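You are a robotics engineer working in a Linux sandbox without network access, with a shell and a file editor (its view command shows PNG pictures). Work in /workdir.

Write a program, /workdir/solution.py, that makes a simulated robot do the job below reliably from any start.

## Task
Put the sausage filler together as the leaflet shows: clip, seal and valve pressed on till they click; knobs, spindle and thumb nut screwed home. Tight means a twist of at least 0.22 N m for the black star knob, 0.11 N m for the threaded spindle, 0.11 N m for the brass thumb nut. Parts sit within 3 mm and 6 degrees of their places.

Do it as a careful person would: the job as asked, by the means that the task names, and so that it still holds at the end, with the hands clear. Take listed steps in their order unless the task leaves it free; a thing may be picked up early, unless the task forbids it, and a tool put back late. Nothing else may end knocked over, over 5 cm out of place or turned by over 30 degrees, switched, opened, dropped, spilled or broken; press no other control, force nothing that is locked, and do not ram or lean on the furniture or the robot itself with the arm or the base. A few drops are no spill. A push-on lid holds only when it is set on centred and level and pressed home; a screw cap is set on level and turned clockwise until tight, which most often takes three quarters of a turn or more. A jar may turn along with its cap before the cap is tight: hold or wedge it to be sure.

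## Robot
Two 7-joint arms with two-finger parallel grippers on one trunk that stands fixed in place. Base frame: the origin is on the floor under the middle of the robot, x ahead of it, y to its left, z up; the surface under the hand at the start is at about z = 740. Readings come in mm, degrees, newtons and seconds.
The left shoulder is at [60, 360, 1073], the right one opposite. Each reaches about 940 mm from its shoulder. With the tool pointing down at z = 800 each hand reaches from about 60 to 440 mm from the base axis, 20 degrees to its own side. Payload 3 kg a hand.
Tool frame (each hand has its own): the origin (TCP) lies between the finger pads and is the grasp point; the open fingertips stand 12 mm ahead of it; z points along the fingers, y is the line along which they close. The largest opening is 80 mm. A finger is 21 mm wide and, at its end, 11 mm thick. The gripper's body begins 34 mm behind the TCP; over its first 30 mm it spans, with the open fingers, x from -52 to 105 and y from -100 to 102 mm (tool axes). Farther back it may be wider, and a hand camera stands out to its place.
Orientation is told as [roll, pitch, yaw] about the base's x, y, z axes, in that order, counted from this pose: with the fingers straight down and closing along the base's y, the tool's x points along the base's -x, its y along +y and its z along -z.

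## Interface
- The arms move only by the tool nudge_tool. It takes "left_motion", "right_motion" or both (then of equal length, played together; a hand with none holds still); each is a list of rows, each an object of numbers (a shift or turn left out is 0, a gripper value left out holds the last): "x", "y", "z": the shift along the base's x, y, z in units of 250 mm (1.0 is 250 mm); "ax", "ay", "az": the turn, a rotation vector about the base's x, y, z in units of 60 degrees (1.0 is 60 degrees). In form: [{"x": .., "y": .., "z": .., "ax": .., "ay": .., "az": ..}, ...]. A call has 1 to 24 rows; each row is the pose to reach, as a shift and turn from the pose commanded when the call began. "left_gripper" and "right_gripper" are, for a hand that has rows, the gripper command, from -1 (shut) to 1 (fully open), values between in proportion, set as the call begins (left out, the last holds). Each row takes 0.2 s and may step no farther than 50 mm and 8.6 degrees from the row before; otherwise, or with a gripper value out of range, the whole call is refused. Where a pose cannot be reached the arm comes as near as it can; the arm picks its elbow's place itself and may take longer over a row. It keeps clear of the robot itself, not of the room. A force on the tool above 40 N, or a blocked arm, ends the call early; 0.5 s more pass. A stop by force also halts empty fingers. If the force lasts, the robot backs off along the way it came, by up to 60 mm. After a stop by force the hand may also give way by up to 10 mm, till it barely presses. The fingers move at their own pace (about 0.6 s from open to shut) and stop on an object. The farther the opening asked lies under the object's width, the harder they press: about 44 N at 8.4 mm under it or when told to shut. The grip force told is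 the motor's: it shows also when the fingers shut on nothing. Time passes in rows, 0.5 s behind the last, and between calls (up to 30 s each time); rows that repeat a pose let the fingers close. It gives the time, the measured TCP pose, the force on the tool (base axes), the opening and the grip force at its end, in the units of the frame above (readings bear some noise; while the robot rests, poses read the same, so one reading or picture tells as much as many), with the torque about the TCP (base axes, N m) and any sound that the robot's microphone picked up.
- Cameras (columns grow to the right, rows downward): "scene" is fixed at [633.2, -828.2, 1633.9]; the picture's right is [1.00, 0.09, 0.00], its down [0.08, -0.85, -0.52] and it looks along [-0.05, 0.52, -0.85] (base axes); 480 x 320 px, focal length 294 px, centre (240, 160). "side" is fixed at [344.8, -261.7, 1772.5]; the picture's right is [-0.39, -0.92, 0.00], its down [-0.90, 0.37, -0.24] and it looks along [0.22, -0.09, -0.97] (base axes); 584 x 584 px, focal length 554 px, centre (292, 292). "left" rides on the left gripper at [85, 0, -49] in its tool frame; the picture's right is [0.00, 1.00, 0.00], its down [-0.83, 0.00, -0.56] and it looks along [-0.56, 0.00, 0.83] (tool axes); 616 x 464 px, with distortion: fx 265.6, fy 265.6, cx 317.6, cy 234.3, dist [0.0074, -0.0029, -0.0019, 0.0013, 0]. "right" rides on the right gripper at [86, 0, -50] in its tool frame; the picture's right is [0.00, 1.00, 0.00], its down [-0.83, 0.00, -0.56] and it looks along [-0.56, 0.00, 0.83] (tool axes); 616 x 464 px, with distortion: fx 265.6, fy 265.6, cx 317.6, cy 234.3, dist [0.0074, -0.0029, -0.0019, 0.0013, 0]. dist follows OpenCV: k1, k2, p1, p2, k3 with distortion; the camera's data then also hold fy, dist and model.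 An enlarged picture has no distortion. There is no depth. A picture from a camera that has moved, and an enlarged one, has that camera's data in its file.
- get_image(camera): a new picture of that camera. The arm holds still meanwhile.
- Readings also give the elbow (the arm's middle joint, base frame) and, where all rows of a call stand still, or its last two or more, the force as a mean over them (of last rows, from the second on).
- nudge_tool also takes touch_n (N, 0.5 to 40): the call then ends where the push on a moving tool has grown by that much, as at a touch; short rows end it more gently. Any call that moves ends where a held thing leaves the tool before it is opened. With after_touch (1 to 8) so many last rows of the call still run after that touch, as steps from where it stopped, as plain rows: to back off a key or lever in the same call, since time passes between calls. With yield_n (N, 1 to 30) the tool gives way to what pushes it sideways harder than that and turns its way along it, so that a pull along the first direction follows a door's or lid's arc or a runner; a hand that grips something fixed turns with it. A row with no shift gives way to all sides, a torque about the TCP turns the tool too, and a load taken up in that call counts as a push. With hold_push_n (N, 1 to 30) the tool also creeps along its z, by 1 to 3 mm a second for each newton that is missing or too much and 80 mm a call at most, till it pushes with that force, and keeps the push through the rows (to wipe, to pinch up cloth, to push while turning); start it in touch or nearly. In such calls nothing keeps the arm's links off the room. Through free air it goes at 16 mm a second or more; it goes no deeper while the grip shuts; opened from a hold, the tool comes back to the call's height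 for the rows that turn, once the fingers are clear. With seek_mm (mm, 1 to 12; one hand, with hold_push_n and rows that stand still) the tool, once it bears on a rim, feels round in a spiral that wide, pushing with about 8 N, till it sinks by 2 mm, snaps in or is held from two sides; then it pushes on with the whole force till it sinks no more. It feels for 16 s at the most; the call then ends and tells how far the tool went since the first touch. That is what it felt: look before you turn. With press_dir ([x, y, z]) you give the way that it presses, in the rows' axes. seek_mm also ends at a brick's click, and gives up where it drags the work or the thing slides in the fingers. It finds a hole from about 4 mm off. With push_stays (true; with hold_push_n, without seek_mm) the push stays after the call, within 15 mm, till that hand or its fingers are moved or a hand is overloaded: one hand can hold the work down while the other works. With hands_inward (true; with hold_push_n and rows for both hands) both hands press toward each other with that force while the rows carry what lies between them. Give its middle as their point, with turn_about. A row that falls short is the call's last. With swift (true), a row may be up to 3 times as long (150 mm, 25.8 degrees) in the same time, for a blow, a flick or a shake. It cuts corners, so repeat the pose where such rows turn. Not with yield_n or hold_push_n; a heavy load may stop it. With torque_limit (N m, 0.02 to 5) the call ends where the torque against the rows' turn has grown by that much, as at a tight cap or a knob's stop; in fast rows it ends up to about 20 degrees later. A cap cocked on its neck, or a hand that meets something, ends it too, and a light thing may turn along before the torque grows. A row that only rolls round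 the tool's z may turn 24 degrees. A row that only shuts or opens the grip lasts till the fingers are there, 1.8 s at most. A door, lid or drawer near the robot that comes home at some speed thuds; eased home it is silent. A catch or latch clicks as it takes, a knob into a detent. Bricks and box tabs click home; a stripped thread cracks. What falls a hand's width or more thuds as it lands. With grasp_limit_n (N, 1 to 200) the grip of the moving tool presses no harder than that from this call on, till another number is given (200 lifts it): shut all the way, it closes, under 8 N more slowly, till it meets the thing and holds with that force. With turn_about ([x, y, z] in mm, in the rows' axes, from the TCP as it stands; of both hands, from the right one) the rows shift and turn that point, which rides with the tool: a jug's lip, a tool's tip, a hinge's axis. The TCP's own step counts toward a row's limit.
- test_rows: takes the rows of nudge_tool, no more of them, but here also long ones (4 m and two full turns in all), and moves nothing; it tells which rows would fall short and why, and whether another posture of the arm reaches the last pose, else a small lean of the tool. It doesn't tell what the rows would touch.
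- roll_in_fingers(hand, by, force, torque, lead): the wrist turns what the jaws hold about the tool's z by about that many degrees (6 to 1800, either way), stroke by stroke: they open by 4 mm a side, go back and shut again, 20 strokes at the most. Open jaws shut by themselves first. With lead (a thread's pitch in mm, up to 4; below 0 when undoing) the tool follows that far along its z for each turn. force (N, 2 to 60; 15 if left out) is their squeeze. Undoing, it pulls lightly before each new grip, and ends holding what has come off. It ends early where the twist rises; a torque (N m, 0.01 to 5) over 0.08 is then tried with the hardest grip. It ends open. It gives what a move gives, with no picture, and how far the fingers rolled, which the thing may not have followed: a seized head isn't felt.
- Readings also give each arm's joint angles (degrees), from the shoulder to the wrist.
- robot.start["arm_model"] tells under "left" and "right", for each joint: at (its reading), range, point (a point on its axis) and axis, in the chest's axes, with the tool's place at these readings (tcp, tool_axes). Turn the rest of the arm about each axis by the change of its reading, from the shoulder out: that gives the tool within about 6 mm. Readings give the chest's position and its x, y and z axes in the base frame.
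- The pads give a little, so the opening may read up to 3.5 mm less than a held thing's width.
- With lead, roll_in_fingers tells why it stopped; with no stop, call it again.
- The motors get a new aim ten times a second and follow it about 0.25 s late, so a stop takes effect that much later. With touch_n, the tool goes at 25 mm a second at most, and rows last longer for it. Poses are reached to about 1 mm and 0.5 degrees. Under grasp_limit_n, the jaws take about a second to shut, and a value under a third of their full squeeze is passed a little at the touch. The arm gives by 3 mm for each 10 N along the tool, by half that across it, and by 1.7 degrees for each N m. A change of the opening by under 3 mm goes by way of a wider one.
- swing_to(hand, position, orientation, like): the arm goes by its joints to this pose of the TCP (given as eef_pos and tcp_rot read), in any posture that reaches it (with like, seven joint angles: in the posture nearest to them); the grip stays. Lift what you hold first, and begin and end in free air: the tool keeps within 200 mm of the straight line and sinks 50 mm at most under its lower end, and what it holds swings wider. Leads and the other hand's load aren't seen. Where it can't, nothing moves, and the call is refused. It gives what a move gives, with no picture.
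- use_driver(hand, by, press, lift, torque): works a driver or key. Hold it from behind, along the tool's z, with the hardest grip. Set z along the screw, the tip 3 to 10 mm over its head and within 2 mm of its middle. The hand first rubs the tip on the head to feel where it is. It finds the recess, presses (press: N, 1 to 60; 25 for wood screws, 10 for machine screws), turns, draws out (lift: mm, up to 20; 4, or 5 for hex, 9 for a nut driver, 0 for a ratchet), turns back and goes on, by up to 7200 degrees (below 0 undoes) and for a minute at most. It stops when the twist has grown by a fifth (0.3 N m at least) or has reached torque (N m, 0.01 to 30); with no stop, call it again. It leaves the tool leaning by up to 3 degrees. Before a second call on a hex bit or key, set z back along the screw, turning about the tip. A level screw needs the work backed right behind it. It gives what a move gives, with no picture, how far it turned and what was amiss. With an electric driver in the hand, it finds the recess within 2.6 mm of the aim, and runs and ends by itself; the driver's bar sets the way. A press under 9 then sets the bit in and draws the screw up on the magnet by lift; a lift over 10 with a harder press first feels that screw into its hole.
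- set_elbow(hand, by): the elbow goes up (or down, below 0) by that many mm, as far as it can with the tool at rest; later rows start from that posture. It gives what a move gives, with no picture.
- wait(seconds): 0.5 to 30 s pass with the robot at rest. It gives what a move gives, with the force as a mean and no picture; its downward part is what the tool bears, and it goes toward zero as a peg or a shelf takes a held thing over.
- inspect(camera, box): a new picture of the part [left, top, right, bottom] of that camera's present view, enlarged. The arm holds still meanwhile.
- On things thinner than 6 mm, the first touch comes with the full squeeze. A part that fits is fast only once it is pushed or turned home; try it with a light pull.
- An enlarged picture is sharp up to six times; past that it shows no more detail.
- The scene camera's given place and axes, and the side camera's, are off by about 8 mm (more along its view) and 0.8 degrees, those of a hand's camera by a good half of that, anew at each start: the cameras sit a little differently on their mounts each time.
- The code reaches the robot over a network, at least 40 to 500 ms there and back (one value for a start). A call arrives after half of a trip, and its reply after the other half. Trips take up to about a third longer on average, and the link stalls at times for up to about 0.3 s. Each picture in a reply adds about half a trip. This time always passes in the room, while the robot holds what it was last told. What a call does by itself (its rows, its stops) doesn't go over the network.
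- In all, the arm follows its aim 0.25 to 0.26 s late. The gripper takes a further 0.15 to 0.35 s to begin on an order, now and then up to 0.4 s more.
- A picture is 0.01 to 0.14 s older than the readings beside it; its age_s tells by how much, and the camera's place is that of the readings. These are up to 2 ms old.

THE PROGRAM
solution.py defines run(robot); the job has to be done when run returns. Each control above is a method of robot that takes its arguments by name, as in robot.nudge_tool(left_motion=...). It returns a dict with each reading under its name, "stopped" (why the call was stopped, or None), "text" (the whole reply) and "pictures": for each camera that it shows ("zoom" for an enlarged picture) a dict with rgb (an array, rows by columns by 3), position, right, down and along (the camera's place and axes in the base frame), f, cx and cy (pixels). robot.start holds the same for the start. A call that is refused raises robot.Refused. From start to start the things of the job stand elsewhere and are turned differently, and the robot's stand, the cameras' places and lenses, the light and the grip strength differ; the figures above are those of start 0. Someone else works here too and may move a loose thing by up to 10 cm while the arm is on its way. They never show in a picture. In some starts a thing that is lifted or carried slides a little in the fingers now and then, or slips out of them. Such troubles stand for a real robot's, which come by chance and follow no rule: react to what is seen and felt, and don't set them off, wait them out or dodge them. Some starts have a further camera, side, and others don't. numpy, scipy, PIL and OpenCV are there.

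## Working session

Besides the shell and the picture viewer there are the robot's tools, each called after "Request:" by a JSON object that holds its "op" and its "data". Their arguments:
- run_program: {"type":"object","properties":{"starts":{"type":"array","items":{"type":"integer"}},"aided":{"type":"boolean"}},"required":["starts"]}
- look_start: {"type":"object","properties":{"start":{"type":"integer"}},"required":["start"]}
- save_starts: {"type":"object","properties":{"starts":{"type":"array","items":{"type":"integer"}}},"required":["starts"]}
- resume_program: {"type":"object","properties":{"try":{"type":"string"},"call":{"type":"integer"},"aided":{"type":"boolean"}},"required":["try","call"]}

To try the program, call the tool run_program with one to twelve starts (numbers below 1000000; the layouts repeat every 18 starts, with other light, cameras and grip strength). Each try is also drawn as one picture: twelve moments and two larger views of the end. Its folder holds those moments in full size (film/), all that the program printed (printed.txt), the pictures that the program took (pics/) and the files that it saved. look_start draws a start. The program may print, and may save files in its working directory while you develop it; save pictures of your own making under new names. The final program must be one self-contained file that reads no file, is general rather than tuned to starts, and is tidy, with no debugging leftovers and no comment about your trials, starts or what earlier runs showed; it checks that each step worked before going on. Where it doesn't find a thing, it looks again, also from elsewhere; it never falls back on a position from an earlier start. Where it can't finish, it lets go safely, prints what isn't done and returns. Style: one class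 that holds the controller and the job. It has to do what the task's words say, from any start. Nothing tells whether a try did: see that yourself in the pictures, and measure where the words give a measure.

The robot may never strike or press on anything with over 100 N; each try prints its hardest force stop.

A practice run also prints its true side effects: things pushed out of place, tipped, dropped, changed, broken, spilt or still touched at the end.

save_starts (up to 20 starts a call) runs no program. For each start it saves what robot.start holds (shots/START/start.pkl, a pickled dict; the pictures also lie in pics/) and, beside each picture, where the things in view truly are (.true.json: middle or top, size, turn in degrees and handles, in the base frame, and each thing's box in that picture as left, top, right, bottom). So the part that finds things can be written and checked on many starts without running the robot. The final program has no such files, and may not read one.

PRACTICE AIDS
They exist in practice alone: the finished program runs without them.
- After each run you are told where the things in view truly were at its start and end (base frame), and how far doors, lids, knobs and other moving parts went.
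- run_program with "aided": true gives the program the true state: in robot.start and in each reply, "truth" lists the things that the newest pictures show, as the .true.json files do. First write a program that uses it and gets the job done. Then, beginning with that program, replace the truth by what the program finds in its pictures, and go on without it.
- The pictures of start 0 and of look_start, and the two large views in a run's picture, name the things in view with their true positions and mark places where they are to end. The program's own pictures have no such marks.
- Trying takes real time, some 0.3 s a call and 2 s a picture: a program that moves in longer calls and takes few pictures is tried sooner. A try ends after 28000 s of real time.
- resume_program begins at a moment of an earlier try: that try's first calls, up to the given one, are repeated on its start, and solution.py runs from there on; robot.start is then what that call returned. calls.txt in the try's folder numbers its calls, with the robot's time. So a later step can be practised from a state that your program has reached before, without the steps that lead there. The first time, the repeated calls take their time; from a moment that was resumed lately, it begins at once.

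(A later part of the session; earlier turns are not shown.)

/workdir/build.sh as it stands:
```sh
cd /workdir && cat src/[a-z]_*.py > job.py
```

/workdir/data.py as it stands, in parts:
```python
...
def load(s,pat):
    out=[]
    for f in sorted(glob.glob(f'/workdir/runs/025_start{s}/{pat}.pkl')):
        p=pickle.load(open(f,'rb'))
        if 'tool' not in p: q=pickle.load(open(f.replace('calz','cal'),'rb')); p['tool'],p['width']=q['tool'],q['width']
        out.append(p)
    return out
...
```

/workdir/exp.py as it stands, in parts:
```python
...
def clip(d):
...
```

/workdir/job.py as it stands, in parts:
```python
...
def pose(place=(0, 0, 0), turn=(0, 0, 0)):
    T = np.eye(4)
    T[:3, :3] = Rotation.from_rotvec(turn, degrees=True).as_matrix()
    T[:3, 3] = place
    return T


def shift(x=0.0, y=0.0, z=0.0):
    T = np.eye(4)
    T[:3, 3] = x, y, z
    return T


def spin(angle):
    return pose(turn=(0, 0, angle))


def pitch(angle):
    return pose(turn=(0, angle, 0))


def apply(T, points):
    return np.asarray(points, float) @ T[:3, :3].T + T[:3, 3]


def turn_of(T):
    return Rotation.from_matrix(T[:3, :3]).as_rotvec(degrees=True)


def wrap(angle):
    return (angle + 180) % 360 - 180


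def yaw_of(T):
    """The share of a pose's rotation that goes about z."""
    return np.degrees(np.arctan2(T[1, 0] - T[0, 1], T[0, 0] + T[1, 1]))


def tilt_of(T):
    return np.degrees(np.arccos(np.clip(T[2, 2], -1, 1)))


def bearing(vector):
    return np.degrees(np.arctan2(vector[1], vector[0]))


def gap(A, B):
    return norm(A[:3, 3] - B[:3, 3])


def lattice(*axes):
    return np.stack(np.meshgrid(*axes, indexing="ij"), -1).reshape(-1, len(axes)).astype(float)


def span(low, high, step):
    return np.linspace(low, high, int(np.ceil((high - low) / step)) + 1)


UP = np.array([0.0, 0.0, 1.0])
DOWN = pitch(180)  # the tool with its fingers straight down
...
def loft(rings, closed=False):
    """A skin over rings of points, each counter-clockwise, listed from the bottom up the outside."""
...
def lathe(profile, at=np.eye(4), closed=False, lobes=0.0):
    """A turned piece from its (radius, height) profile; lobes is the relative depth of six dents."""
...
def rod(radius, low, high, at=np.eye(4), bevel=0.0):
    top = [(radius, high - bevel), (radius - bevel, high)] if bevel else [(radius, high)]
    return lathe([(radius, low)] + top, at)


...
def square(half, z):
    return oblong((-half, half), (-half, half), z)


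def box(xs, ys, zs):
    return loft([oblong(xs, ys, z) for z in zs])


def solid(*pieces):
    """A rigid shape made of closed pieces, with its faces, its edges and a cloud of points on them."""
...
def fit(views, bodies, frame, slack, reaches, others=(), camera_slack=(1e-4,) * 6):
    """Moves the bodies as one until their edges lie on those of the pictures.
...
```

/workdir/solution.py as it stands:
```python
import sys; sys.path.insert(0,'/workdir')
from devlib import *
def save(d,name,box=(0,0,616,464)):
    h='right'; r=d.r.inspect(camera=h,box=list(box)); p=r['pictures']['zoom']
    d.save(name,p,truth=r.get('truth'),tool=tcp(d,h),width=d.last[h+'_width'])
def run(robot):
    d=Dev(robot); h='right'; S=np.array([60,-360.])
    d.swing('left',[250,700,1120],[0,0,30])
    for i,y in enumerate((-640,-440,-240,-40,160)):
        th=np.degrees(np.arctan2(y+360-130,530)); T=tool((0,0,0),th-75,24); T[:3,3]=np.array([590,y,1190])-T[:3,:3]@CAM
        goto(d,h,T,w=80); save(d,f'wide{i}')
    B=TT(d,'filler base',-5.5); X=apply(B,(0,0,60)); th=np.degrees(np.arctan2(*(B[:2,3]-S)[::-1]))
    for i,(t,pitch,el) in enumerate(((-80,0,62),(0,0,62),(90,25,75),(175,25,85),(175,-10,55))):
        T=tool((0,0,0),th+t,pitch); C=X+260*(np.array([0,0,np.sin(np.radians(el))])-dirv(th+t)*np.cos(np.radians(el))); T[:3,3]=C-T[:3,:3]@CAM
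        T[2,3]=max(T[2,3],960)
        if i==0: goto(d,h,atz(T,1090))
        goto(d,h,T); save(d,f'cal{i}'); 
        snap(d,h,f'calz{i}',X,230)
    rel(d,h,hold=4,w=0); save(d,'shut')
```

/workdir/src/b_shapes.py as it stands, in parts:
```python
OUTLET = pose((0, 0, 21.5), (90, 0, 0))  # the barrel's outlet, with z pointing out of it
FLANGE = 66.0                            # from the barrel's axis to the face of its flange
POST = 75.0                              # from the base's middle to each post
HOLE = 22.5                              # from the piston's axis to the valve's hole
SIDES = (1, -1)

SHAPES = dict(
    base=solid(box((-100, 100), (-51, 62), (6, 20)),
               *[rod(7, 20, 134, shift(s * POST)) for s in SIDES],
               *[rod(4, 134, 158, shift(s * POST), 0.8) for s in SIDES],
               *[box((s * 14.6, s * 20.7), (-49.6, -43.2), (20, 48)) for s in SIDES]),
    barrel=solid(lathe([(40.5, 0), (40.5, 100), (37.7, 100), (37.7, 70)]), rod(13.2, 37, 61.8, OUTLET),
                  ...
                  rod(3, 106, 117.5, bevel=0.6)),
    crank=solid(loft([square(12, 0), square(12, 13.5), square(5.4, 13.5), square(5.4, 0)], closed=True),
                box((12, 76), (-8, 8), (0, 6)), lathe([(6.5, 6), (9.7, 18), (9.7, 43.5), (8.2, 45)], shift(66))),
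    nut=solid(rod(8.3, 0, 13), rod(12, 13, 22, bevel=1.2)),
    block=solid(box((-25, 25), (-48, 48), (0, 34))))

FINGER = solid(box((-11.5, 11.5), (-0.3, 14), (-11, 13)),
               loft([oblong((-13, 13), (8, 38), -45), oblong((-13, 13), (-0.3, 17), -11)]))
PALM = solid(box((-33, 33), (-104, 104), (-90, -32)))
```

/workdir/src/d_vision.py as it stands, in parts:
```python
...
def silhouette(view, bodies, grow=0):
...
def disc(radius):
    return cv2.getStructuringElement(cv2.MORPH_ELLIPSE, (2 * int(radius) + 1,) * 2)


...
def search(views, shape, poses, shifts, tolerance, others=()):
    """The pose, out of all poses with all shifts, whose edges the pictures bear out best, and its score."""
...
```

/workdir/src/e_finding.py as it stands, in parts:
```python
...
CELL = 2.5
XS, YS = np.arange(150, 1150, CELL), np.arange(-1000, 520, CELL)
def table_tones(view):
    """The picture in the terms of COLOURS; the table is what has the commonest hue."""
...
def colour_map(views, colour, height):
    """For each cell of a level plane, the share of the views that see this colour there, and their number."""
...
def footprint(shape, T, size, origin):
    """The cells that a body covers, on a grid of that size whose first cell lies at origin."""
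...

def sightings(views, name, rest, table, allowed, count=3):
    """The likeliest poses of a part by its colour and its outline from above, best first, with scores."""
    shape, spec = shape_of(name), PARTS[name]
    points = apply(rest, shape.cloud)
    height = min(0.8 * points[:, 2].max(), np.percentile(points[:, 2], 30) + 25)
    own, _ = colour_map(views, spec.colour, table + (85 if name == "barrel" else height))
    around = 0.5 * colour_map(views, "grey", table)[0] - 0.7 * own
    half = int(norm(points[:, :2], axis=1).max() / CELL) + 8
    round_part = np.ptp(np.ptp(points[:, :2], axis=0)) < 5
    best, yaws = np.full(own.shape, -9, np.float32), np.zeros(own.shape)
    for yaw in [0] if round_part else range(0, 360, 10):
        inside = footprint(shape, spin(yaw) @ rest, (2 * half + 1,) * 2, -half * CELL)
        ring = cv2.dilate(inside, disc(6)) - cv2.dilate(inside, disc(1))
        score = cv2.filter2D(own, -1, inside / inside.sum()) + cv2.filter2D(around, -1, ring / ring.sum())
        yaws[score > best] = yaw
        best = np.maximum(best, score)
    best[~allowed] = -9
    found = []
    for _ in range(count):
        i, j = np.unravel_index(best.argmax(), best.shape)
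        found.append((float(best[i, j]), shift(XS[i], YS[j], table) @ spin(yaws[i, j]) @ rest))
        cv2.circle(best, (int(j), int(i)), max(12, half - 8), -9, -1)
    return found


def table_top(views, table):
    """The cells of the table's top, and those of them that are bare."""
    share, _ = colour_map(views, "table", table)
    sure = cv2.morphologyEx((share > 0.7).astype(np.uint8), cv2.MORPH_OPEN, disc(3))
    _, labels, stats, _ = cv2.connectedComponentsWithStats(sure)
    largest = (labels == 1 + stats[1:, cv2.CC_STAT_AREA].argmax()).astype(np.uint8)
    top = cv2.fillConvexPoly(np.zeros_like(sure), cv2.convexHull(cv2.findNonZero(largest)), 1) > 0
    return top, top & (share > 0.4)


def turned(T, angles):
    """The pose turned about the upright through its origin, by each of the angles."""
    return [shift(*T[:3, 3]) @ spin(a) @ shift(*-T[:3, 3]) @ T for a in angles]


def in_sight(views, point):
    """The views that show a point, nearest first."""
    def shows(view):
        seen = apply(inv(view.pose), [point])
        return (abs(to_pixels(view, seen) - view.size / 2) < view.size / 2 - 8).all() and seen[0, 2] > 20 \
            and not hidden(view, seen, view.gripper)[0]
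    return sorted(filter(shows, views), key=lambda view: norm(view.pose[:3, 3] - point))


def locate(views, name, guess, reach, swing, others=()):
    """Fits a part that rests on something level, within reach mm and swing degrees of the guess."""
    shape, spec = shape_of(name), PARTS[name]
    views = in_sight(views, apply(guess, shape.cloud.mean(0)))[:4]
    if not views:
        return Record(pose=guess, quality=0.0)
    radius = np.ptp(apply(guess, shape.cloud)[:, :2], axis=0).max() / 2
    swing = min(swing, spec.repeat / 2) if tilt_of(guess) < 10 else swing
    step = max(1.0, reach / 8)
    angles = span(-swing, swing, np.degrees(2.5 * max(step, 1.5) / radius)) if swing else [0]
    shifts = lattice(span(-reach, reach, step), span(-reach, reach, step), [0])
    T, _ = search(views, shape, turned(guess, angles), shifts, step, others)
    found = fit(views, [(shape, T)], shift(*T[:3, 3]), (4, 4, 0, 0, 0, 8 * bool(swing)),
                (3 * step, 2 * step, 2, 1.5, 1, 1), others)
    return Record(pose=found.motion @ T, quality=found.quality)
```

```bash
cd /workdir; grep -l -i "radius\|ball\|shape" runs/*/printed.txt runs/*/calls.txt 2>/dev/null; for f in runs/006_start0 runs/007_start7; do echo == $f; head -c 2500 $f/printed.txt; done; python -c "
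import pickle,glob
p=pickle.load(open('runs/025_start216/shut.pkl','rb')); print({k:(v if k not in('rgb','truth') else 0) for k,v in p.items()})"; ls runs/025_start216/pics | head -5; cat runs/025_start216/pics/$(ls runs/025_start216/pics | grep json | head -1) | head -c 2500
```

```text
== runs/006_start0
[{'name': 'sausage filler leaflet', 'centre': [975.0, -223.0, 873.0], 'size': [420.0, 193.0, 265.0], 'yaw': -91.0, 'tilt': 0, 'foot_top_z': [740.0, 1005.0]}]
right hand would fall short: row 1, 2 (row 1: the arm is stretched; short by 85.0 mm and 0.0 degrees; another posture of the arm reaches the last pose)
== runs/007_start7
(0, 0, 0) [-0.1  0.3 -0.2] [0.0, -0.1, 0.3] [0.5, -0.6, 0.4] [400.1, 400.0, 1100.1] [0.2, -0.0, 1072.8] 4.8
(0, 0, 0) [-0.1  0.3 -0.2] [0.0, -0.1, 0.3] [0.8, -0.4, 0.5] [400.1, 400.0, 1100.1] [0.2, -0.0, 1072.8] 5.8
(0.3, 0, 0) [-0.4  0.3 -0.2] [0.0, -0.1, 0.3] [0.4, 0.8, 0.2] [400.1, 400.0, 1100.1] [0.2, -0.0, 1072.8] 6.7
(0.3, 0, 0) [-0.7  0.3 -0.2] [0.0, -0.1, 0.3] [1.1, 1.4, -0.1] [400.1, 400.0, 1100.1] [0.2, -0.0, 1072.8] 7.8
(0.3, 0, 0) [-0.3  0.4 -1. ] [0.0, -0.1, 0.3] [0.4, 0.3, 0.1] [400.0, 400.1, 1100.2] [0.1, -0.0, 1072.8] 8.7
(0, 0, -1) [0.4 0.4 0.4] [0.0, -0.1, 0.3] [0.3, -0.8, 0.4] [400.0, 400.2, 1100.1] [0.2, -0.0, 1072.8] 9.7
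(0, 0, -1) [1.  1.1 0.6] [0.0, -0.1, 0.3] [-0.2, -0.6, 0.7] [400.0, 400.1, 1100.1] [0.2, -0.0, 1072.8] 10.7
(0, 0, -1) [1.6 0.3 0.4] [0.0, -0.1, 0.3] [-0.5, 1.1, 0.4] [400.0, 400.1, 1100.1] [0.2, -0.0, 1072.8] 11.6
(100, 0, 0) [-0.3  1.4 -1.4] [0.0, 0.1, 0.1] [0.0, 0.7, 0.0] [399.8, 400.4, 1100.1] [0.0, 0.1, 1072.8] 13.0
(0, 0, 0) [-0.7  1.2 -1.8] [0.1, -0.1, 0.1] [0.2, 0.6, -0.2] [400.0, 400.2, 1100.1] [0.2, -0.0, 1072.8] 14.0
(0, 150, 0) [ 1.  -1.3 -1.2] [-0.2, -0.1, 0.0] [0.1, -0.8, 0.1] [399.9, 399.9, 1100.2] [0.1, -0.3, 1072.8] 15.6
(0, 0, 0) [-0.1  0.2 -2.2] [0.0, -0.1, 0.0] [-0.4, 0.1, 0.0] [400.0, 399.8, 1100.2] [0.2, -0.0, 1072.8] 16.6
(0, 0, 50) [ 2.7 -1.  -0.9] [0.0, -0.1, 0.0] [0.7, -0.1, -0.3] [400.1, 399.9, 1100.1] [0.4, -0.0, 1072.8] 17.7
(-150, 0, 0) [-0.8  1.8 -1.7] [0.0, -0.3, 0.0] [0.7, 0.0, 0.3] [400.2, 399.8, 1100.1] [0.5, -0.0, 1072.8] 19.2
(0, -300, 0) [ 1.3 -4.6 -2.3] [0.2, 0.0, 0.2] [-0.2, 0.4, 0.5] [399.9, 400.1, 1100.1] [0.2, 0.2, 1072.8] 21.7
(0, 1, 0) [ 0.6 -2.7 -1.8] [0.0, -0.1, 0.1] [-0.1, 0.3, -0.3] [400.0, 399.9, 1100.2] [0.2, -0.0, 1072.8] 22.7
(0, 1, 0) [ 1.2 -0.9 -0.6] [0.0, 0.0, 0.1] [0.4, 0.7, -0.4] [399.9, 399.9, 1100.2] [0.2, -0.0, 1072.8] 23.7
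(200, 0, 0) [-0.5  0.4 -2.1] [0.0, 0.0, 0.0] [-0.3, -0.4, -0.6] [400.1, 400.2, 1100.1] [0.5, -0.0, 1072.8] 25.6
(0, 0, 0) [-0.8  0.3 -1.6] [0.0, -0.1, 0.1] [-0.1, -0.4, 0.3] [399.9, 399.9, 1100.2] [0.2, -0.0, 1072.8] 26.6
at post [ 669.5 -302.2  874.5] [0.0, -0.1, 0.0] F [0.6, -0.3, 0.6] M [-0.01, 0.02, -0.01] w 40.1 0.0 
at post [ 669.8 -300.5  876.7] [0.0, -0.1, 0.1] F [-0.6, -0.2, 0.0] M [0.0, 0.01, 0.01] w 40.1 0.1 
shut [ 669.7 -301.   876.6] [0.2, 0.4, -0.1] F [-0.6, -2.6, 0.2] M [-0.1, -0.05, -0.03] w 13.4 26.3 
lift [ 669.7 -300.9  876.6] [0.2, 0.4, -0.1] F [0.0, -3.6, -3.4] M [0.02, 0.02, 0.01] w 13.4 25.5 
lift [ 669.7 -300.9  87{'position': array([ 887.4, -236.4, 1014.2]), 'right': array([ 0.0748, -0.9971,  0.0091]), 'down': array([-0.7175, -0.0475,  0.695 ]), 'along': array([-0.6926, -0.0586, -0.719 ]), 'f': 264.2, 'cx': 319.3, 'cy': 231.3, 'age_s': 0.077, 'rgb': 0, 'truth': 0, 'tool': array([[ 9.82634107e-01,  7.58664012e-02, -1.69335470e-01,
         7.94400000e+02],
       [ 7.38846296e-02, -9.97104643e-01, -1.79831419e-02,
        -2.44100000e+02],
       [-1.70209499e-01,  5.15956012e-03, -9.85394391e-01,
         9.80100000e+02],
       [ 0.00000000e+00,  0.00000000e+00,  0.00000000e+00,
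         1.00000000e+00]]), 'width': 0.1}
000_left.json
000_left.png
000_right.json
000_right.png
000_scene.json
{"position": [399.3, -19.4, 1042.9], "right": [-0.0006, 1.0, -0.001], "down": [0.8271, 0.0011, 0.5619], "along": [0.5619, -0.0005, -0.8271], "f": 265.6, "cx": 317.6, "cy": 234.3, "fy": 265.6, "dist": [0.0074, -0.0029, -0.0019, 0.0013, 0], "model": "radial", "age_s": 0.091}
```

```bash
cd /workdir; for r in 013 014 015 016 017 018 019; do echo == $r; grep -v "^   truth" runs/${r}_start4/printed.txt | sed 's/(right hand): the force on the tool changed by as much as was asked; the commanded pose now lies on the row.s line, as far along as the tool got/TOUCH/; s/M \[[^]]*\]//' | grep -v "^grip\|^lifted\|^fw\|^    \[" | cut -c1-260 | head -24; done
```

```text
== 013
touch [ 610.3 -133.9  851.9] [0.1, -0.1, 87.9] F [0.0, -1.3, -4.1]  w 3.6 31.1 stopped in row 14 TOUCH
[ 610.03 -133.43  850.  ]
[ 0.  -6.8 98. ] [ 480.9  -183.39  753.23]
push [ 527.1 -130.3  779.6] [-0.1, 0.0, -2.1] F [-0.5, -0.5, 0.2]  w 19.3 30.7 stopped in row 6 TOUCH
[21.99  0.23 -0.6 ]
push [ 527.1 -130.3  779.6] [-0.1, 0.0, -2.1] F [-0.6, -0.7, -0.1]  w 19.3 30.8 stopped in row 3 TOUCH
[21.99  0.23 -0.6 ]
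push [ 527.2 -130.   779.5] [-0.1, 0.0, -2.1] F [-0.5, -0.9, -0.6]  w 19.3 31.2 stopped in row 3 TOUCH
[21.9   0.54 -0.5 ]
== 014
Traceback (most recent call last):
  File "solution.py", line 5, in run
    nozzle2(d); clip(d); piston(d)
    ~~~~~~~^^^
  File "/workdir/exp.py", line 33, in nozzle2
    travel(d,h,P); goto(d,h,up(P,20),step=20); settle(d,h,P)
    ~~~~~~^^^^^^^
  File "/workdir/devlib.py", line 95, in travel
    C=tcp(d,h)
  File "/workdir/devlib.py", line 53, in tcp
    T=np.eye(4); T[:3,:3]=Rof(d.last[h+'_tcp_rot']); T[:3,3]=d.last[h+'_eef_pos']; return T
                              ~~~~~~^^^^^^^^^^^^^^
KeyError: 'right_tcp_rot'
== 015
push [ 549.9 -131.3  782.9] [0.3, -0.3, -2.2] F [-0.3, -0.5, -0.7]  w 19.3 30.5 stopped in row 17 TOUCH
[-0.83  0.03 -1.1 ]
[  0. -25.  18.]
touch [ 584.5 -133.4  809.9] [0.3, -25.0, -2.1] F [-0.2, -0.5, -0.2]  w 37.3 30.4 heard: snap | stopped in row 19 TOUCH
[ 0.46 -0.88  1.1 ]
press [ 583.6 -133.6  810.5] [0.2, -24.9, -2.1] F [-2.7, -0.3, 4.4]  w 37.3 31.1 stopped in row 13 TOUCH
[-0.44 -1.08  1.7 ]
touch [ 650.7 -134.9  864.2] [-0.2, 0.0, 87.7] F [0.0, -0.5, 0.0]  w 20.6 31.1 stopped in row 21 TOUCH
[ 1.2  -0.09  0.2 ]
== 016
touch [ 651.6 -134.8  876.3] [0.1, 0.0, 88.0] F [0.0, 0.1, 1.6]  w 72.6 30.8 stopped in row 11 TOUCH
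[2.1  0.01 5.3 ] 136.3
touch [ 649.8 -134.3  856.3] [0.0, 0.0, 88.0] F [0.5, -0.1, 0.0]  w 44.1 0.0 heard: snap | stopped in row 13 TOUCH
[  0.3    0.51 -14.7 ] 116.3
press [ 649.3 -134.6  857.4] [-0.2, 0.1, 88.0] F [-0.4, -1.2, 2.0]  w 44.1 0.6 stopped in row 13 TOUCH
[ -0.2    0.21 -13.6 ] 117.4
== 017
 [ 529.1 -311.8  833.5] [4.0, 0.2, -108.1] F [0.7, 1.3, 5.2]  w 29.9 0.1 stops so far: 1, the hardest at 55 N | stopped in row 2 (right hand): the force on the tool passed its limit at 55 N (the readings are from after the stop); the commanded pose is now the 
== 018
[   0.    0. -153.]
touch [ 629.2 -145.8  877.7] [0.1, -0.2, -153.1] F [0.0, 0.3, -0.9]  w 10.4 31.0 stopped in row 8 TOUCH
[-0.26 -0.78  7.7 ] 137.7
seek [ 629.2 -144.5  872.3] [0.2, 0.1, -153.0] F [0.1, -0.3, -0.1]  w 10.4 30.9 the right tool went since the first touch: [0.0, 0.1, -3.7] | heard: snap | stopped in row 4 (right hand): it sank and bears again, or is held from two sides; the commanded pose is
[-0.26  0.52  2.3 ]
touch [ 626.8 -146.7  878.4] [0.2, 0.1, -153.0] F [0.0, 0.0, 1.8]  w 0.0 21.7 stopped in row 11 TOUCH
[0.91 0.14 8.4 ] 138.4
touch [ 650.4 -135.   888.7] [0.1, 0.0, 88.1] F [-1.4, 0.4, 0.1]  w 32.5 30.9 stopped in row 18 TOUCH
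[ 0.9  -0.19  0.7 ] 148.7
== 019
touch [ 648.3 -210.5  916.9] [-0.2, -0.1, -1.8] F [-0.5, -0.6, 0.3]  w 33.8 30.5 stopped in row 9 TOUCH
[ 1.41 -0.74  6.9 ] 176.9
roll 30s [ 647.7 -209.4  917. ] [-0.6, 0.2, -2.2] F [0.2, 0.8, -0.5]  w 52.0 0.0 fingers rolled: 360.0 | strokes: 4
roll 31s [ 646.6 -210.1  916.1] [-0.9, 0.0, -2.4] F [0.3, -1.1, -0.4]  w 52.0 0.0 fingers rolled: 360.0 | strokes: 4
roll 32s [ 646.9 -210.4  915.8] [-1.3, 0.1, -3.0] F [0.8, 0.0, -0.4]  w 52.2 0.1 fingers rolled: 360.0 | strokes: 4
roll 30s [ 647.3 -210.2  914.4] [-2.6, -0.5, -3.1] F [0.8, 0.0, -0.3]  w 52.3 0.1 fingers rolled: 360.0 | strokes: 4
```

```bash
cd /workdir; cat runs/011_start7/solution.py | cut -c1-260; cut -c1-200 runs/011_start7/printed.txt | head -30
```

```text
import sys; sys.path.insert(0,'/workdir')
from devlib import *
def run(robot):
    d=Dev(robot); h='right'
    d.swing('left',[400,400,1100],[0,0,0])
    post=np.array([669.5,-150,898])
    rel(d,h,hold=3,w=0)
    for ang in [0,22,45,68,90,112,135,158,180,-158,-135,-112,-90,-68,-45,-22]:
        # post lies at bearing ang in the tool's xy
        out=[]
        for head in (0,-25,25,-50):
            yaw=(head+180+ang+100)%360-100
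            if -85<yaw<215: break
        for r in (35,50,65,80,95,115):
            T=tool(post-r*dirv(head),yaw)
            if r==35: sw(d,h,atz(T,940))
            goto(d,h,atz(T,880),step=25); goto(d,h,atz(T,875),step=25)
            z=tcp(d,h)[2,3]
            rr=d.note(robot.nudge_tool(right_motion=[{'z':-(z-778)*i/20/250} for i in range(1,21)],touch_n=3))
            C=tcp(d,h); q=apply(inv(C),post)
            out.append(f"({q[0]:.0f},{q[1]:.0f}):{-q[2]:.0f}{'' if rr['stopped'] else '+'}")
            rel(d,h,(0,0,880-C[2,3]),step=25)
        rel(d,h,(0,0,60))
        print(ang,' '.join(out))
0 (31,0):34 (51,-0):79 (65,1):74 (80,-1):58 (94,0):49 (113,-0):67
22 (33,14):35 (47,19):62 (60,24):105 (76,29):119+ (83,37):122+ (109,45):119+
45 (23,22):34 (37,34):41 (46,44):46 (56,55):61 (67,68):101 (80,78):119+
68 (13,34):27 (19,48):26 (24,61):28 (27,75):33 (37,89):48 (42,106):120+
90 (1,33):27 (1,51):23 (1,63):24 (0,79):28 (1,96):33 (-2,116):81
112 (-13,32):28 (-20,48):26 (-25,60):27 (-29,75):32 (-37,87):44 (-43,109):121+
135 (-25,24):34 (-37,35):38 (-48,44):44 (-55,56):57 (-64,67):121+ (-82,82):120+
158 (-35,14):33 (-45,16):47 (-62,26):116 (-73,31):122+ (-90,35):120+ (-109,40):121+
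180 (-34,0):34 (-53,-1):45 (-66,1):121+ (-82,1):119+ (-96,-4):122+ (-113,-3):122+
-158 (-32,-14):35 (-45,-19):44 (-60,-26):121+ (-78,-27):121+ (-88,-38):119+ (-105,-43):119+
-135 (-25,-23):34 (-34,-36):34 (-46,-47):54 (-54,-58):68 (-70,-66):122+ (-80,-81):120+
-112 (-12,-32):35 (-17,-45):32 (-25,-59):34 (-29,-74):35 (-35,-87):35 (-42,-106):120+
-90 (0,-34):33 (0,-50):31 (0,-65):31 (1,-79):34 (2,-95):34 (-0,-114):98
-68 (11,-35):33 (18,-46):33 (26,-60):34 (32,-73):34 (37,-86):54 (44,-103):118+
-45 (25,-24):33 (33,-32):35 (44,-45):52 (55,-56):68 (68,-64):121+ (84,-81):121+
-22 (30,-14):34 (43,-17):72 (61,-27):119+ (74,-30):119+ (89,-35):119+ (106,-47):119+
```

```bash
cd /workdir; grep -l turn_about runs/*/solution.py; f=$(grep -l turn_about runs/*/solution.py | tail -1); cat $f | cut -c1-260; cut -c1-200 $(dirname $f)/printed.txt | head -24
```

```text
runs/012_start4/solution.py
import sys; sys.path.insert(0,'/workdir')
from devlib import *
def run(robot):
    d=Dev(robot); h='right'
    d.swing('left',[300,500,1100],[0,0,0])
    B=TT(d,'base',-5.5); yaw=-92
    T=B@tool((-75,0,158-26),180)
    pick(d,h,T,36)
    rel(d,h,(0,0,8),step=3,hold=2,tag='lift')
    snap(d,h,'a',size=300); tr(d,'base')
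    def pivot(a):
        C=tcp(d,h); piv=apply(C,(0,0,0)); 
        q=apply(B,(85,0,0))-C[:3,3]
        rows=[{'az':a/60*i/20} for i in range(1,21)]
        d.note(robot.nudge_tool(right_motion=rows,turn_about=[float(q[0]),float(q[1]),0])); show(d,h,'pivot')
    for a in (20,20,-40):
        pivot(a); snap(d,h,'b',size=300); tr(d,'base')
    rel(d,h,(0,30,0),step=4,tag='pull');snap(d,h,'b',size=300); tr(d,'base')
    rel(d,h,(0,-30,0),step=4,tag='push');snap(d,h,'b',size=300); tr(d,'base')
    rel(d,h,(0,0,-8),step=3,hold=2,tag='down'); rel(d,h,hold=3,w=36); rel(d,h,(0,0,60),step=15);snap(d,h,'b',size=300); tr(d,'base')
    B=TT(d,'base',-5.5)
    A=TT(d,'barrel',12.3); G=tool((0,39.5,92),180)
    pick(d,h,A@G,24)
    rel(d,h,(0,0,30),step=8,hold=3,tag='lifted'); snap(d,h,'c',size=200); tr(d,'barrel')
    travel(d,h,B@G); snap(d,h,'d',size=200); tr(d,'barrel')
    T=up(B@G,18); goto(d,h,up(T,25),step=15); settle(d,h,up(T,22)); snap(d,h,'e',apply(B,(0,0,30)),size=200); tr(d,'barrel')
    rel(d,h,(0,0,-28),step=2,touch_n=8,tag='touch'); print(T[:3,3])
    snap(d,h,'f',apply(B,(0,0,30)),size=200); tr(d,'barrel')
grip [651.9 -60.4 872.6] [-0.1, -0.2, 88.0] F [0.1, 0.3, 0.0] M [-0.04, 0.08, 0.05] w 13.4 31.0 
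lift [651.4 -61.3 875.9] [0.0, -0.1, 88.0] F [-0.3, -2.7, -16.7] M [-0.01, -0.17, 0.0] w 13.4 31.2 
   truth [('green filler base', [655.0, -136.0, 820.0], -92.0, 1)]
pivot [596.4 -66.5 881.9] [-0.2, -0.2, 107.8] F [0.2, 3.7, -12.9] M [0.06, -0.01, -0.05] w 13.3 30.8 
   truth [('green filler base', [624.0, -136.0, 821.0], -73.0, 1)]
pivot [547.8 -94.6 881. ] [0.0, 0.0, 127.5] F [-1.2, 2.3, -11.7] M [0.04, 0.02, -0.01] w 13.3 31.2 
   truth [('green filler base', [597.0, -151.0, 819.0], -53.0, 0)]
pivot [652.2 -57.8 886.5] [-0.1, 0.3, 87.8] F [-3.0, 4.2, -2.7] M [0.1, 0.14, 0.02] w 7.3 31.0 
   truth [('green filler base', [655.0, -126.0, 819.0], -92.0, 0)]
pull [653.1 -39.7 885.1] [0.0, 0.6, 87.5] F [-2.0, -13.5, -1.2] M [-0.06, 0.14, 0.05] w 7.3 31.1 
   truth [('green filler base', [644.0, -111.0, 819.0], -102.0, 0)]
push [652.9 -51.9 890. ] [-0.4, -0.2, 88.1] F [5.7, 16.2, -0.5] M [0.06, 0.07, 0.02] w 7.3 31.0 
   truth [('green filler base', [643.0, -115.0, 821.0], -103.0, 1)]
down [654.2 -61.3 877.6] [0.0, 0.2, 87.8] F [0.1, 0.1, -1.3] M [0.02, 0.02, -0.02] w 0.0 24.5 stopped in row 4 (right hand): the held thing left the tool; the commanded pose is now the measured one
   truth [('green filler base', [643.0, -114.0, 819.0], -103.0, 0)]
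 [643.4  37.8 863.3] [-0.4, 0.2, 19.3] F [-0.8, 0.6, 2.7] M [-0.08, -0.01, -0.05] w 23.9 0.0 stops so far: 1, the hardest at 40 N | stopped in row 7 (right hand): the force on the tool passed its limi
 [646.7  33.8 860.9] [-2.5, -0.1, 18.6] F [0.0, -1.1, -0.1] M [0.07, -0.02, 0.01] w 23.9 0.1 stops so far: 2, the hardest at 49 N | stopped in row 2 (right hand): the force on the tool passed its limi
 [645.5  36.5 862.7] [-2.3, 0.0, 19.2] F [-0.5, -0.6, 0.4] M [0.08, 0.03, -0.02] w 23.9 0.0 stops so far: 3, the hardest at 50 N | stopped in row 2 (right hand): the force on the tool passed its limit
 [646.6  34.9 860.7] [-3.3, 0.0, 19.2] F [0.2, -0.8, 0.7] M [0.06, 0.08, -0.02] w 23.9 0.0 stops so far: 4, the hardest at 50 N | stopped in row 2 (right hand): the force on the tool passed its limit 
 [650.3  35.7 860.3] [-3.3, -0.8, 18.3] F [-0.8, -0.6, 4.0] M [-0.37, -0.02, -0.08] w 23.9 0.2 stops so far: 5, the hardest at 50 N | stopped in row 3 (right hand): the force on the tool passed its li
 [649.8  35.  859.6] [-3.9, -0.5, 19.0] F [-0.9, 0.8, -0.6] M [0.01, -0.02, 0.01] w 23.9 0.1 stops so far: 6, the hardest at 50 N | stopped in row 3 (right hand): the force on the tool passed its limi
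 [649.5  37.2 859.5] [-3.4, -0.3, 18.8] F [1.1, 0.5, 1.0] M [0.01, 0.02, -0.06] w 23.9 0.1 stops so far: 7, the hardest at 50 N | stopped in row 3 (right hand): the force on the tool passed its limit 
 [649.9  38.7 860.1] [-3.3, -0.6, 18.6] F [0.8, -0.3, 0.5] M [0.01, 0.08, 0.0] w 23.9 0.1 stops so far: 8, the hardest at 50 N | stopped in row 3 (right hand): the force on the tool passed its limit a
 [650.3  39.1 860.1] [-3.2, -0.7, 19.0] F [0.4, -0.3, 0.3] M [0.04, 0.03, -0.04] w 23.9 0.1 stops so far: 9, the hardest at 50 N | stopped in row 3 (right hand): the force on the tool passed its limit
```

```bash
cd /workdir; python - <<'E'
import re
s=open('src/b_shapes.py').read()
s=s.replace('''    crank=solid(loft([square(12, 0), square(12, 13.5), square(5.4, 13.5), square(5.4, 0)], closed=True),
                box((12, 76), (-8, 8), (0, 6)), lathe([(6.5, 6), (9.7, 18), (9.7, 43.5), (8.2, 45)], shift(66))),
''','''    crank=solid(*CRANK_ARM, CRANK_HANDLE),
''').replace('''SIDES = (1, -1)
''','''SIDES = (1, -1)
CRANK_ARM = (loft([square(12, 0), square(12, 13.5), square(5.4, 13.5), square(5.4, 0)], closed=True),
             box((12, 76), (-8, 8), (0, 6)))
CRANK_HANDLE = lathe([(6.5, 6), (9.7, 18), (9.7, 43.5), (8.2, 45)], shift(66))
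''').replace('''
FINGER = solid''','''LOOK_ALIKE = solid((SHAPES["knob"].vertices * (0.935, 0.935, 1), SHAPES["knob"].faces))  # another kit's knob

FINGER = solid''')
open('src/b_shapes.py','w').write(s)
E
cat > src/c_parts.py <<'E'


# ---------------------------------------------------------------------------------------------- parts

def part(shape, colours, parent=None, seat=None, **more):
    """What the job knows of a part.

    colours: the shapes by whose colour it is found.  parent, seat: its place in the leaflet.
    repeat: the turn about its z that leaves it looking the same, 0 if any does.  entry, stop: how far from
    its seat it first meets the filler and how far from it a light push leaves it.  grips: the tool's poses
    on it.  opening, width, release: the jaws before, on and after it.  mark: the point that tells its turn.
    """
    colours = [(colours, SHAPES[shape])] if isinstance(colours, str) else colours
    usual = dict(repeat=360, rest=np.eye(4), stop=0, clicks=False, thread=None, mark=None,
                 release=more.get("width", 0) + 11)
    return Record(shape=SHAPES[shape], colours=colours, parent=parent, seat=seat, **{**usual, **more})


def grips(frame, turns, leans=(0, 12, -12, 24, -24, 35, -35)):
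    return [spin(a) @ frame @ spin(b) @ pitch(lean) @ DOWN for lean in leans for a in turns for b in (0, 180)]


def thread(lead, limit, torque):
    """A thread's pitch, the twist in N m that ends running it down, and the twist that tightens it."""
    return Record(lead=lead, limit=limit, torque=torque)


ALL_ROUND = range(0, 180, 15)
KNOB = dict(repeat=60, entry=10, stop=7, grips=grips(shift(z=22), (0, 60, 120)), opening=54, width=33.7,
            release=48, thread=thread(1.25, 0.15, 0.38))
PARTS = {
    "base": part("base", "green", opening=34, width=13.4, release=34),
    "block": part("block", "wood"),
    "barrel": part("barrel", [("meat", solid(rod(36, 70, 100)))], "base", shift(z=20), entry=22,
                   grips=grips(shift(0, 39.1, 91), range(0, 360, 15)), opening=24, width=3.6, mark=(0, -60, 30)),
    "nozzle": part("nozzle", "white", "barrel", OUTLET @ shift(z=FLANGE), repeat=0, entry=23,
                   rest=shift(z=16.7) @ pitch(96.8), opening=42, width=19.3,
                   grips=grips(shift(z=35) @ pitch(-90) @ shift(z=3.5), (0,), (0, -7, 12, -20, 25, -32))),
    "clip": part("clip", "red", "barrel", shift(0, -FLANGE, 8), repeat=180, entry=31, clicks=True,
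                 grips=grips(shift(z=42), (90,), (0, 18, -18, 25, -25, 33, -33)), opening=56, width=37.4),
    "piston": part("piston", "white", "barrel", shift(z=70) @ spin(-60), entry=30,
                   grips=grips(shift(z=34), ALL_ROUND), opening=40, width=20.6, mark=(HOLE, 0, 15)),
    "seal": part("seal", "orange", "piston", shift(z=6), repeat=0, entry=24, stop=20, clicks=True,
                 grips=grips(shift(z=16), ALL_ROUND, (0, 12, -12)), opening=80, width=72.6, release=80),
    "valve": part("valve", "blue", "piston", shift(HOLE, 0, 7), repeat=0, entry=8, clicks=True,
                  grips=grips(shift(z=35.5), ALL_ROUND, (0, 10, -10, 18, -18, 26, -26)), opening=28, width=10.5,
                  release=17),
    "bridge": part("bridge", "green", "base", shift(z=134), repeat=180, entry=24,
                   grips=grips(shift(z=14), (0,)), opening=54, width=32.5),
    "knob 1": part("knob", "black", "base", shift(POST, 0, 148), **KNOB),
    "knob 2": part("knob", "black", "base", shift(-POST, 0, 148), **KNOB),
    "spindle": part("spindle", [], "base", shift(z=130), repeat=90, entry=18, stop=12,
                    grips=grips(shift(z=91), ALL_ROUND), opening=42, width=22.7, release=38,
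                    thread=thread(3, 0.08, 0.18)),
    "crank": part("crank", [("white", solid(*CRANK_ARM)), ("black", solid(CRANK_HANDLE))], "spindle",
                  shift(z=95.3), entry=23, grips=grips(shift(z=14), (0,)), opening=46, width=23.4),
    "nut": part("nut", "brass", "spindle", shift(z=108.7), repeat=0, entry=9, stop=6,
                grips=grips(shift(z=21), ALL_ROUND), opening=42, width=24.1, release=38,
                thread=thread(1, 0.08, 0.18))}
STEPS = [name for name, spec in PARTS.items() if spec.parent]
IN_BLOCK = dict(valve=shift(0, -30, 26), spindle=shift(0, 22, 4))
E
python - <<'E'
s=open('/workdir/src/e_finding.py').read()
a=s.index('def sightings'); b=s.index('def table_top')
s=s[:a]+'''def sightings(views, patches, table, allowed, count):
    """The likeliest placings of coloured bodies on the table, as seen from above, with their scores."""
    clouds = [apply(T, shape.cloud) for _, shape, T in patches]
    maps = [colour_map(views, colour, table + min(0.85 * z.max(), np.percentile(z, 30) + 25))[0]
            for (colour, _, _), z in zip(patches, (cloud[:, 2] for cloud in clouds))]
    around = 0.5 * colour_map(views, "grey", table)[0] - 0.7 * maps[0]
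    half = int(norm(np.vstack(clouds)[:, :2], axis=1).max() / CELL) + 8
    best, yaws = np.full(around.shape, -9, np.float32), np.zeros(around.shape)
    for yaw in range(0, 360, 10) if np.ptp(np.ptp(clouds[0][:, :2], axis=0)) > 5 else [0]:
        masks = [footprint(shape, spin(yaw) @ T, (2 * half + 1,) * 2, -half * CELL) for _, shape, T in patches]
        ring = cv2.dilate(np.max(masks, 0), disc(6)) - cv2.dilate(np.max(masks, 0), disc(1))
        score = np.mean([cv2.filter2D(own, -1, mask / mask.sum()) for own, mask in zip(maps, masks)], 0)
        score += cv2.filter2D(around, -1, ring / ring.sum())
        yaws[score > best] = yaw
        best = np.maximum(best, score)
    best[~allowed] = -9
    found = []
    for _ in range(count):
        i, j = np.unravel_index(best.argmax(), best.shape)
        found.append((float(best[i, j]), shift(XS[i], YS[j], table) @ spin(yaws[i, j])))
        cv2.circle(best, (int(j), int(i)), max(12, half - 8), -9, -1)
    return found


'''+s[b:]
a=s.index('def table_top'); b=s.index('def turned')
s=s[:a]+'''def table_top(views, table):
    """The cells of the table's top."""
    share, _ = colour_map(views, "table", table)
    sure = cv2.morphologyEx((share > 0.7).astype(np.uint8), cv2.MORPH_OPEN, disc(3))
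    _, labels, stats, _ = cv2.connectedComponentsWithStats(sure)
    largest = (labels == 1 + stats[1:, cv2.CC_STAT_AREA].argmax()).astype(np.uint8)
    return cv2.fillConvexPoly(np.zeros_like(sure), cv2.convexHull(cv2.findNonZero(largest)), 1) > 0


def strangers(views, bodies, table, top):
    """Points on top of whatever else is on the table.  Wide things are taken to rise like the leaflet."""
    for view in views:
        table_tones(view)
    masked = [Record(**{**vars(view), "cache": {"tones": view.cache["tones"],
                                                "clear": view.cache["clear"] & ~silhouette(view, bodies, 8)}})
              for view in views]
    share, seen = colour_map(masked, "table", table)
    taken = cv2.morphologyEx((top & (seen > 0.9) & (share < 0.4)).astype(np.uint8), cv2.MORPH_OPEN, disc(1))
    wide = cv2.morphologyEx(cv2.morphologyEx(taken, cv2.MORPH_CLOSE, disc(3)), cv2.MORPH_OPEN, disc(8))
    depth = np.cumsum(wide, axis=0, dtype=int)
    depth -= np.maximum.accumulate(depth * (wide == 0), axis=0)
    i, j = np.nonzero((taken | wide)[::3, ::3])
    return np.c_[XS[3 * i], YS[3 * j], table + np.minimum(30 + 1.4 * CELL * depth[3 * i, 3 * j], 280)]


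def cells_of(points):
    """The map's cells under the points, ready to index it."""
    cells = ((np.asarray(points)[..., :2] - (XS[0], YS[0])) / CELL).round().astype(int)
    return tuple(np.moveaxis(cells.clip(0, (len(XS) - 1, len(YS) - 1)), -1, 0))


'''+s[b:]
a=s.index('def locate')
s=s[:a]+'''def locate(views, shape, guess, reach, swing, others=()):
    """Fits a shape that rests on something level, within reach mm and swing degrees of the guess."""
    points = apply(guess, shape.cloud)
    views = in_sight(views, points.mean(0))[:4]
    if not views:
        return Record(pose=guess, quality=0.0)
    step = max(1.0, reach / 8)
    angles = span(-swing, swing, np.degrees(5 * max(step, 1.5) / np.ptp(points[:, :2], axis=0).max()))
    shifts = lattice(span(-reach, reach, step), span(-reach, reach, step), [0])
    T, _ = search(views, shape, turned(guess, angles), shifts, step, others)
    found = fit(views, [(shape, T)], shift(*T[:3, 3]), (4, 4, 0, 0, 0, min(swing, 8)),
                (3 * step, 2 * step, 2, 1.5, 1, 1), others)
    return Record(pose=found.motion @ T, quality=found.quality)
'''
open('/workdir/src/e_finding.py','w').write(s)
E
cat > src/f_planning.py <<'E'


# ------------------------------------------------------------------------------------ reach and room
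# The hand is a set of rounded boxes in the tool's frame, mirrored in y and endless toward the wrist.
# Each is given as: x from, x to, y from, y to, z of its front, rounding.

HAND = np.array([(-32, 32, -102, 102, -33, 0), (0, 0, 52, 52, -80, 57), (-53, 0, -17, 17, -44, 0),
                 (72, 108, -17, 17, -48, 0), (25, 75, -17, 17, -67, 0)], float)
FINGERS = np.array([(-10.5, 10.5, 0, 12, 12, 0), (-11, 11, 0, 17, -5, 0), (-12, 12, 0, 29, -17, 0)], float)


def tool_pose(place, yaw, lean=0):
    return shift(*place) @ spin(yaw) @ pitch(lean) @ DOWN


def raised(T, height):
    return shift(z=height) @ T


def lean_of(tool):
    return tilt_of(tool @ DOWN)


def wrist_of(arm, tool):
    """Where the tool's axis meets the arm, and where the forearm begins."""
    axis = tool[:3, 2]
    flange = tool[:3, 3] - 207 * axis
    out = flange - arm.shoulder
    out -= axis * (out @ axis)
    return flange, flange - 88 * out / norm(out)


def azimuth(arm, tool):
    return bearing(wrist_of(arm, tool)[0] - arm.shoulder)


def twist(arm, tool):
    """How far the last joint is wound from the middle of its range."""
    return wrap(yaw_of(tool @ DOWN) - azimuth(arm, tool) - 45 * arm.side)


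def strain(arm, tool):
    """Nothing for a pose that the arm takes with ease, and infinite for one beyond it."""
    stretch = norm(wrist_of(arm, tool)[1] - arm.shoulder)
    spare = min((714 - stretch) / 25, (stretch - 205) / 40, (154 - abs(twist(arm, tool))) / 30)
    return np.inf if spare < 0 else 4 * max(0, 1 - spare)


def within_reach(arm, tool):
    """The pose, drawn toward the shoulder or pushed from it as far as the arm needs."""
    for _ in range(3):
        out = wrist_of(arm, tool)[1] - arm.shoulder
        tool = shift(*out[:2] / norm(out[:2]) * (np.clip(norm(out), 235, 708) - norm(out))) @ tool
    return tool


def route(start, end, step, turn=None):
    """Poses along a straight line; turn is the change of heading, by default the shorter way round."""
    headings = [yaw_of(T @ DOWN) for T in (start, end)]
    leans = [turn_of(spin(-heading) @ T @ DOWN) for heading, T in zip(headings, (start, end))]
    turn = wrap(headings[1] - headings[0]) if turn is None else turn
    count = int(max(gap(start, end) / step, (abs(turn) + norm(leans[1] - leans[0])) / 8)) + 1
    return [shift(*start[:3, 3] + share * (end - start)[:3, 3]) @ spin(headings[0] + share * turn)
            @ pose(turn=leans[0] + share * (leans[1] - leans[0])) @ DOWN for share in np.arange(1, count + 1) / count]


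def crossing(arm, start, end, step):
    """A route that keeps within reach and does not wind the last joint past its ends."""
    turn = twist(arm, end) - twist(arm, start) + wrap(azimuth(arm, end) - azimuth(arm, start))
    return [within_reach(arm, T) for T in route(start, end, step, turn)]


def hand_boxes(opening, load=None):
    """The boxes of the fingers, of a load given by its points in the tool's frame, and of the body."""
    boxes = [FINGERS + np.array([0, 0, 1, 1, 0, 0]) * opening / 2]
    if load is not None:
        side = abs(load[:, 1]).max()
        boxes.append([(load[:, 0].min(), load[:, 0].max(), -side, side, load[:, 2].max(), 0)])
    return np.vstack([*boxes, HAND])


def distances(tool, boxes, points):
    """From each point to each box; below zero inside."""
    x, y, z = apply(inv(tool), points).T[..., None]
    x0, x1, y0, y1, front, rounding = boxes.T
    excess = np.array([np.maximum(x0 - x, x - x1), np.maximum(y0 - abs(y), abs(y) - y1), z - front])
    return np.sqrt((excess.clip(0) ** 2).sum(0)) + excess.max(0).clip(max=0) - rounding


def clearance(arm, tool, boxes, points):
    """The least distances of the points from the fingers or their load, and from the rest of the arm."""
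    flange, wrist = wrist_of(arm, tool)
    forearm = (arm.shoulder - wrist) / norm(arm.shoulder - wrist) + 0.45 * UP
    links = np.array([flange + 40 * tool[:3, 2], wrist, wrist + 80 * forearm, wrist + 160 * forearm])
    high = points[points[:, 2] > links[:, 2].min() - 130]
    near = points[(abs(points - tool[:3, 3] + 40 * tool[:3, 2]) < (190, 190, 230)).all(1)]
    least = distances(tool, boxes, near).min(0, initial=60)
    body = min(least[-len(HAND):].min(), norm(high[:, None] - links, axis=2).min(initial=130) - 70)
    return least[:-len(HAND)].min(), body


def headroom(tool, table):
    """How far the fingertips and the hand's body stay above the table."""
    x0, x1, _, y1, front, rounding = hand_boxes(40).T
    up = tool[2, :3]
    lowest = tool[2, 3] + np.minimum(x0 * up[0], x1 * up[0]) - y1 * abs(up[1]) + front * up[2] - rounding - table
    return lowest[0], lowest[-len(HAND):].min()


def burden(arm, tools, boxes, points, table, margins):
    """How awkward it is to take each of the poses in turn; infinite if the margins can't be kept."""
    cost = max(strain(arm, tool) for tool in tools)
    if np.isinf(cost) or (np.array(headroom(tools[0], table)) < (0.3, 8)).any():
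        return np.inf
    spare = np.min([clearance(arm, tool, boxes, points) for tool in tools], axis=0) - margins
    return cost + (np.array([12, 24]) / (spare + 3)).sum() if spare.min() >= 0 else np.inf


def plate_distance(base, points):
    """How far the points are from the base's plate, seen from above."""
    flat = apply(inv(base), points)[:, :2]
    return norm((abs(flat - (0, 5.5)) - (100, 56.5)).clip(0), axis=1)


def pivoting(base, side, angle, step):
    """The base's poses as the post on that side swings round the feet of the other end."""
    feet = base @ shift(-85 * side, 5.5)
    return [feet @ spin(a) @ inv(feet) @ base for a in np.sign(angle) * span(0, abs(angle), step)]
E
sh build.sh; python -c "import job"
```

```text
(no output)
```

```bash
cd /workdir; for r in 020 021 022 023; do sed -n '3,40p' runs/${r}_start4/solution.py | cut -c1-220; grep "^roll" runs/${r}_start4/printed.txt | cut -c1-60,110-260; done
```

```text
import time
def run(robot):
    d=Dev(robot)
    T=B@pose((75,0,148),90)@tool((0,0,22),0)
    settle(d,h,atz(T,913))
    t=time.time()
    roll(d,1080,lead=1.25,torque=.3); tr(d,'star'); print(time.time()-t)
    roll(d,90,torque=.4); tr(d,'star')
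    rel(d,h,(0,0,40),step=10)
    T=knob(d,(426,-73),-1+90,-1)
    roll(d,1800,lead=1.25,torque=.3,force=25); tr(d,'star');print(time.time()-t)
    roll(d,1800,lead=1.25,torque=.3); tr(d,'star');print(time.time()-t)
    rel(d,h,(0,0,40),step=10)
roll 67s [ 647.3 -210.5  910.3] [0.1, 0.1, -37.3] F [0.3, 0.rolled: 796.0 | strokes: 7
roll 15s [ 647.3 -208.5  910.4] [0.0, 0.1, -76.0] F [0.5, -0 rolled: 29.0 | strokes: 2 | stopped: the twist at the wrist rose to the torque asked for
roll 66s [651.8 -60.9 917.1] [0.8, 0.2, -102.2] F [-0.1, 0.2lled: 1000.0 | strokes: 7
roll 65s [652.5 -59.1 915.4] [-0.2, 0.7, -102.1] F [-0.2, 0.s rolled: 900.0 | strokes: 6
import time
def run(robot):
    d=Dev(robot)
    T=B@pose((-75,0,148),90)@tool((0,0,22),0)
    T=tool((652,-60,910),169-360+120)
    goto(d,h,up(T,30));settle(d,h,T); show(d,h); print(d.last[h+'_joint angles'])
    turn(d,-120,tag='back')
    for i in range(3):
        r=turn(d,240,wait=4,w=0,dz=-.8,torque_limit=.15,grasp_limit_n=12,tag='fw'); snap(d,h,'a'); trn(d,'star')
        if r['stopped']: break
        turn(d,-240,wait=2,w=48,tag='back')
    for i in range(8):
        r=turn(d,4,step=1,wait=4*(i==0),w=0,hold=3,grasp_limit_n=200,tag='t')
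    snap(d,h,'a'); trn(d,'star')
import time
def run(robot):
    d=Dev(robot)
    print(mz(d,6))
    for s in (-2,-2,-2,-2,-4,-4,-10,-10,-20,20,10,10,5,5,5):
        turn(d,s,step=2); print(s,d.last[h+'_tcp_rot'][2],mz(d,4))
    snap(d,h,'a'); trn(d,'star')
    roll(d,90,torque=.35); snap(d,h,'a'); trn(d,'star')
    rel(d,h,(0,0,40),step=10)
    T=spindle(d)
    if tcp(d,h)[2,3]-T[2,3]>-1.5: seek(d,6); trn(d,'threaded')
    rundown(d,'threaded',2,38,.08,12)
roll 34s [653.  -59.2 909.4] [0.1, 0.2, -36.3] F [0.5, -0.6,rolled: 62.0 | strokes: 4 | stopped: the twist at the wrist rose to the torque asked for
import time
def run(robot):
    d=Dev(robot)
    roll(d,180,torque=.18); snap(d,h,'a'); trn(d,'threaded')
    rel(d,h,(0,0,40),step=10)
    S=crank(d)
    nut(d,S)
    rundown(d,'nut',1,38,.08,12,n=12)
    roll(d,180,torque=.18); snap(d,h,'a'); trn(d,'nut'); trn(d,'threaded')
    rel(d,h,(0,0,60),step=10); snap(d,h,'end',S[:3,3],size=200)
roll 18s [ 650.5 -135.5  967.4] [0.3, 0.0, -86.0] F [-1.0, -rolled: 2.0 | strokes: 2 | stopped: the twist at the wrist rose to the torque asked for
roll 13s [ 650.  -133.   999.9] [0.1, 0.0, 123.1] F [0.2, -0rolled: 12.0 | strokes: 2 | stopped: the twist at the wrist rose to the torque asked for
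```

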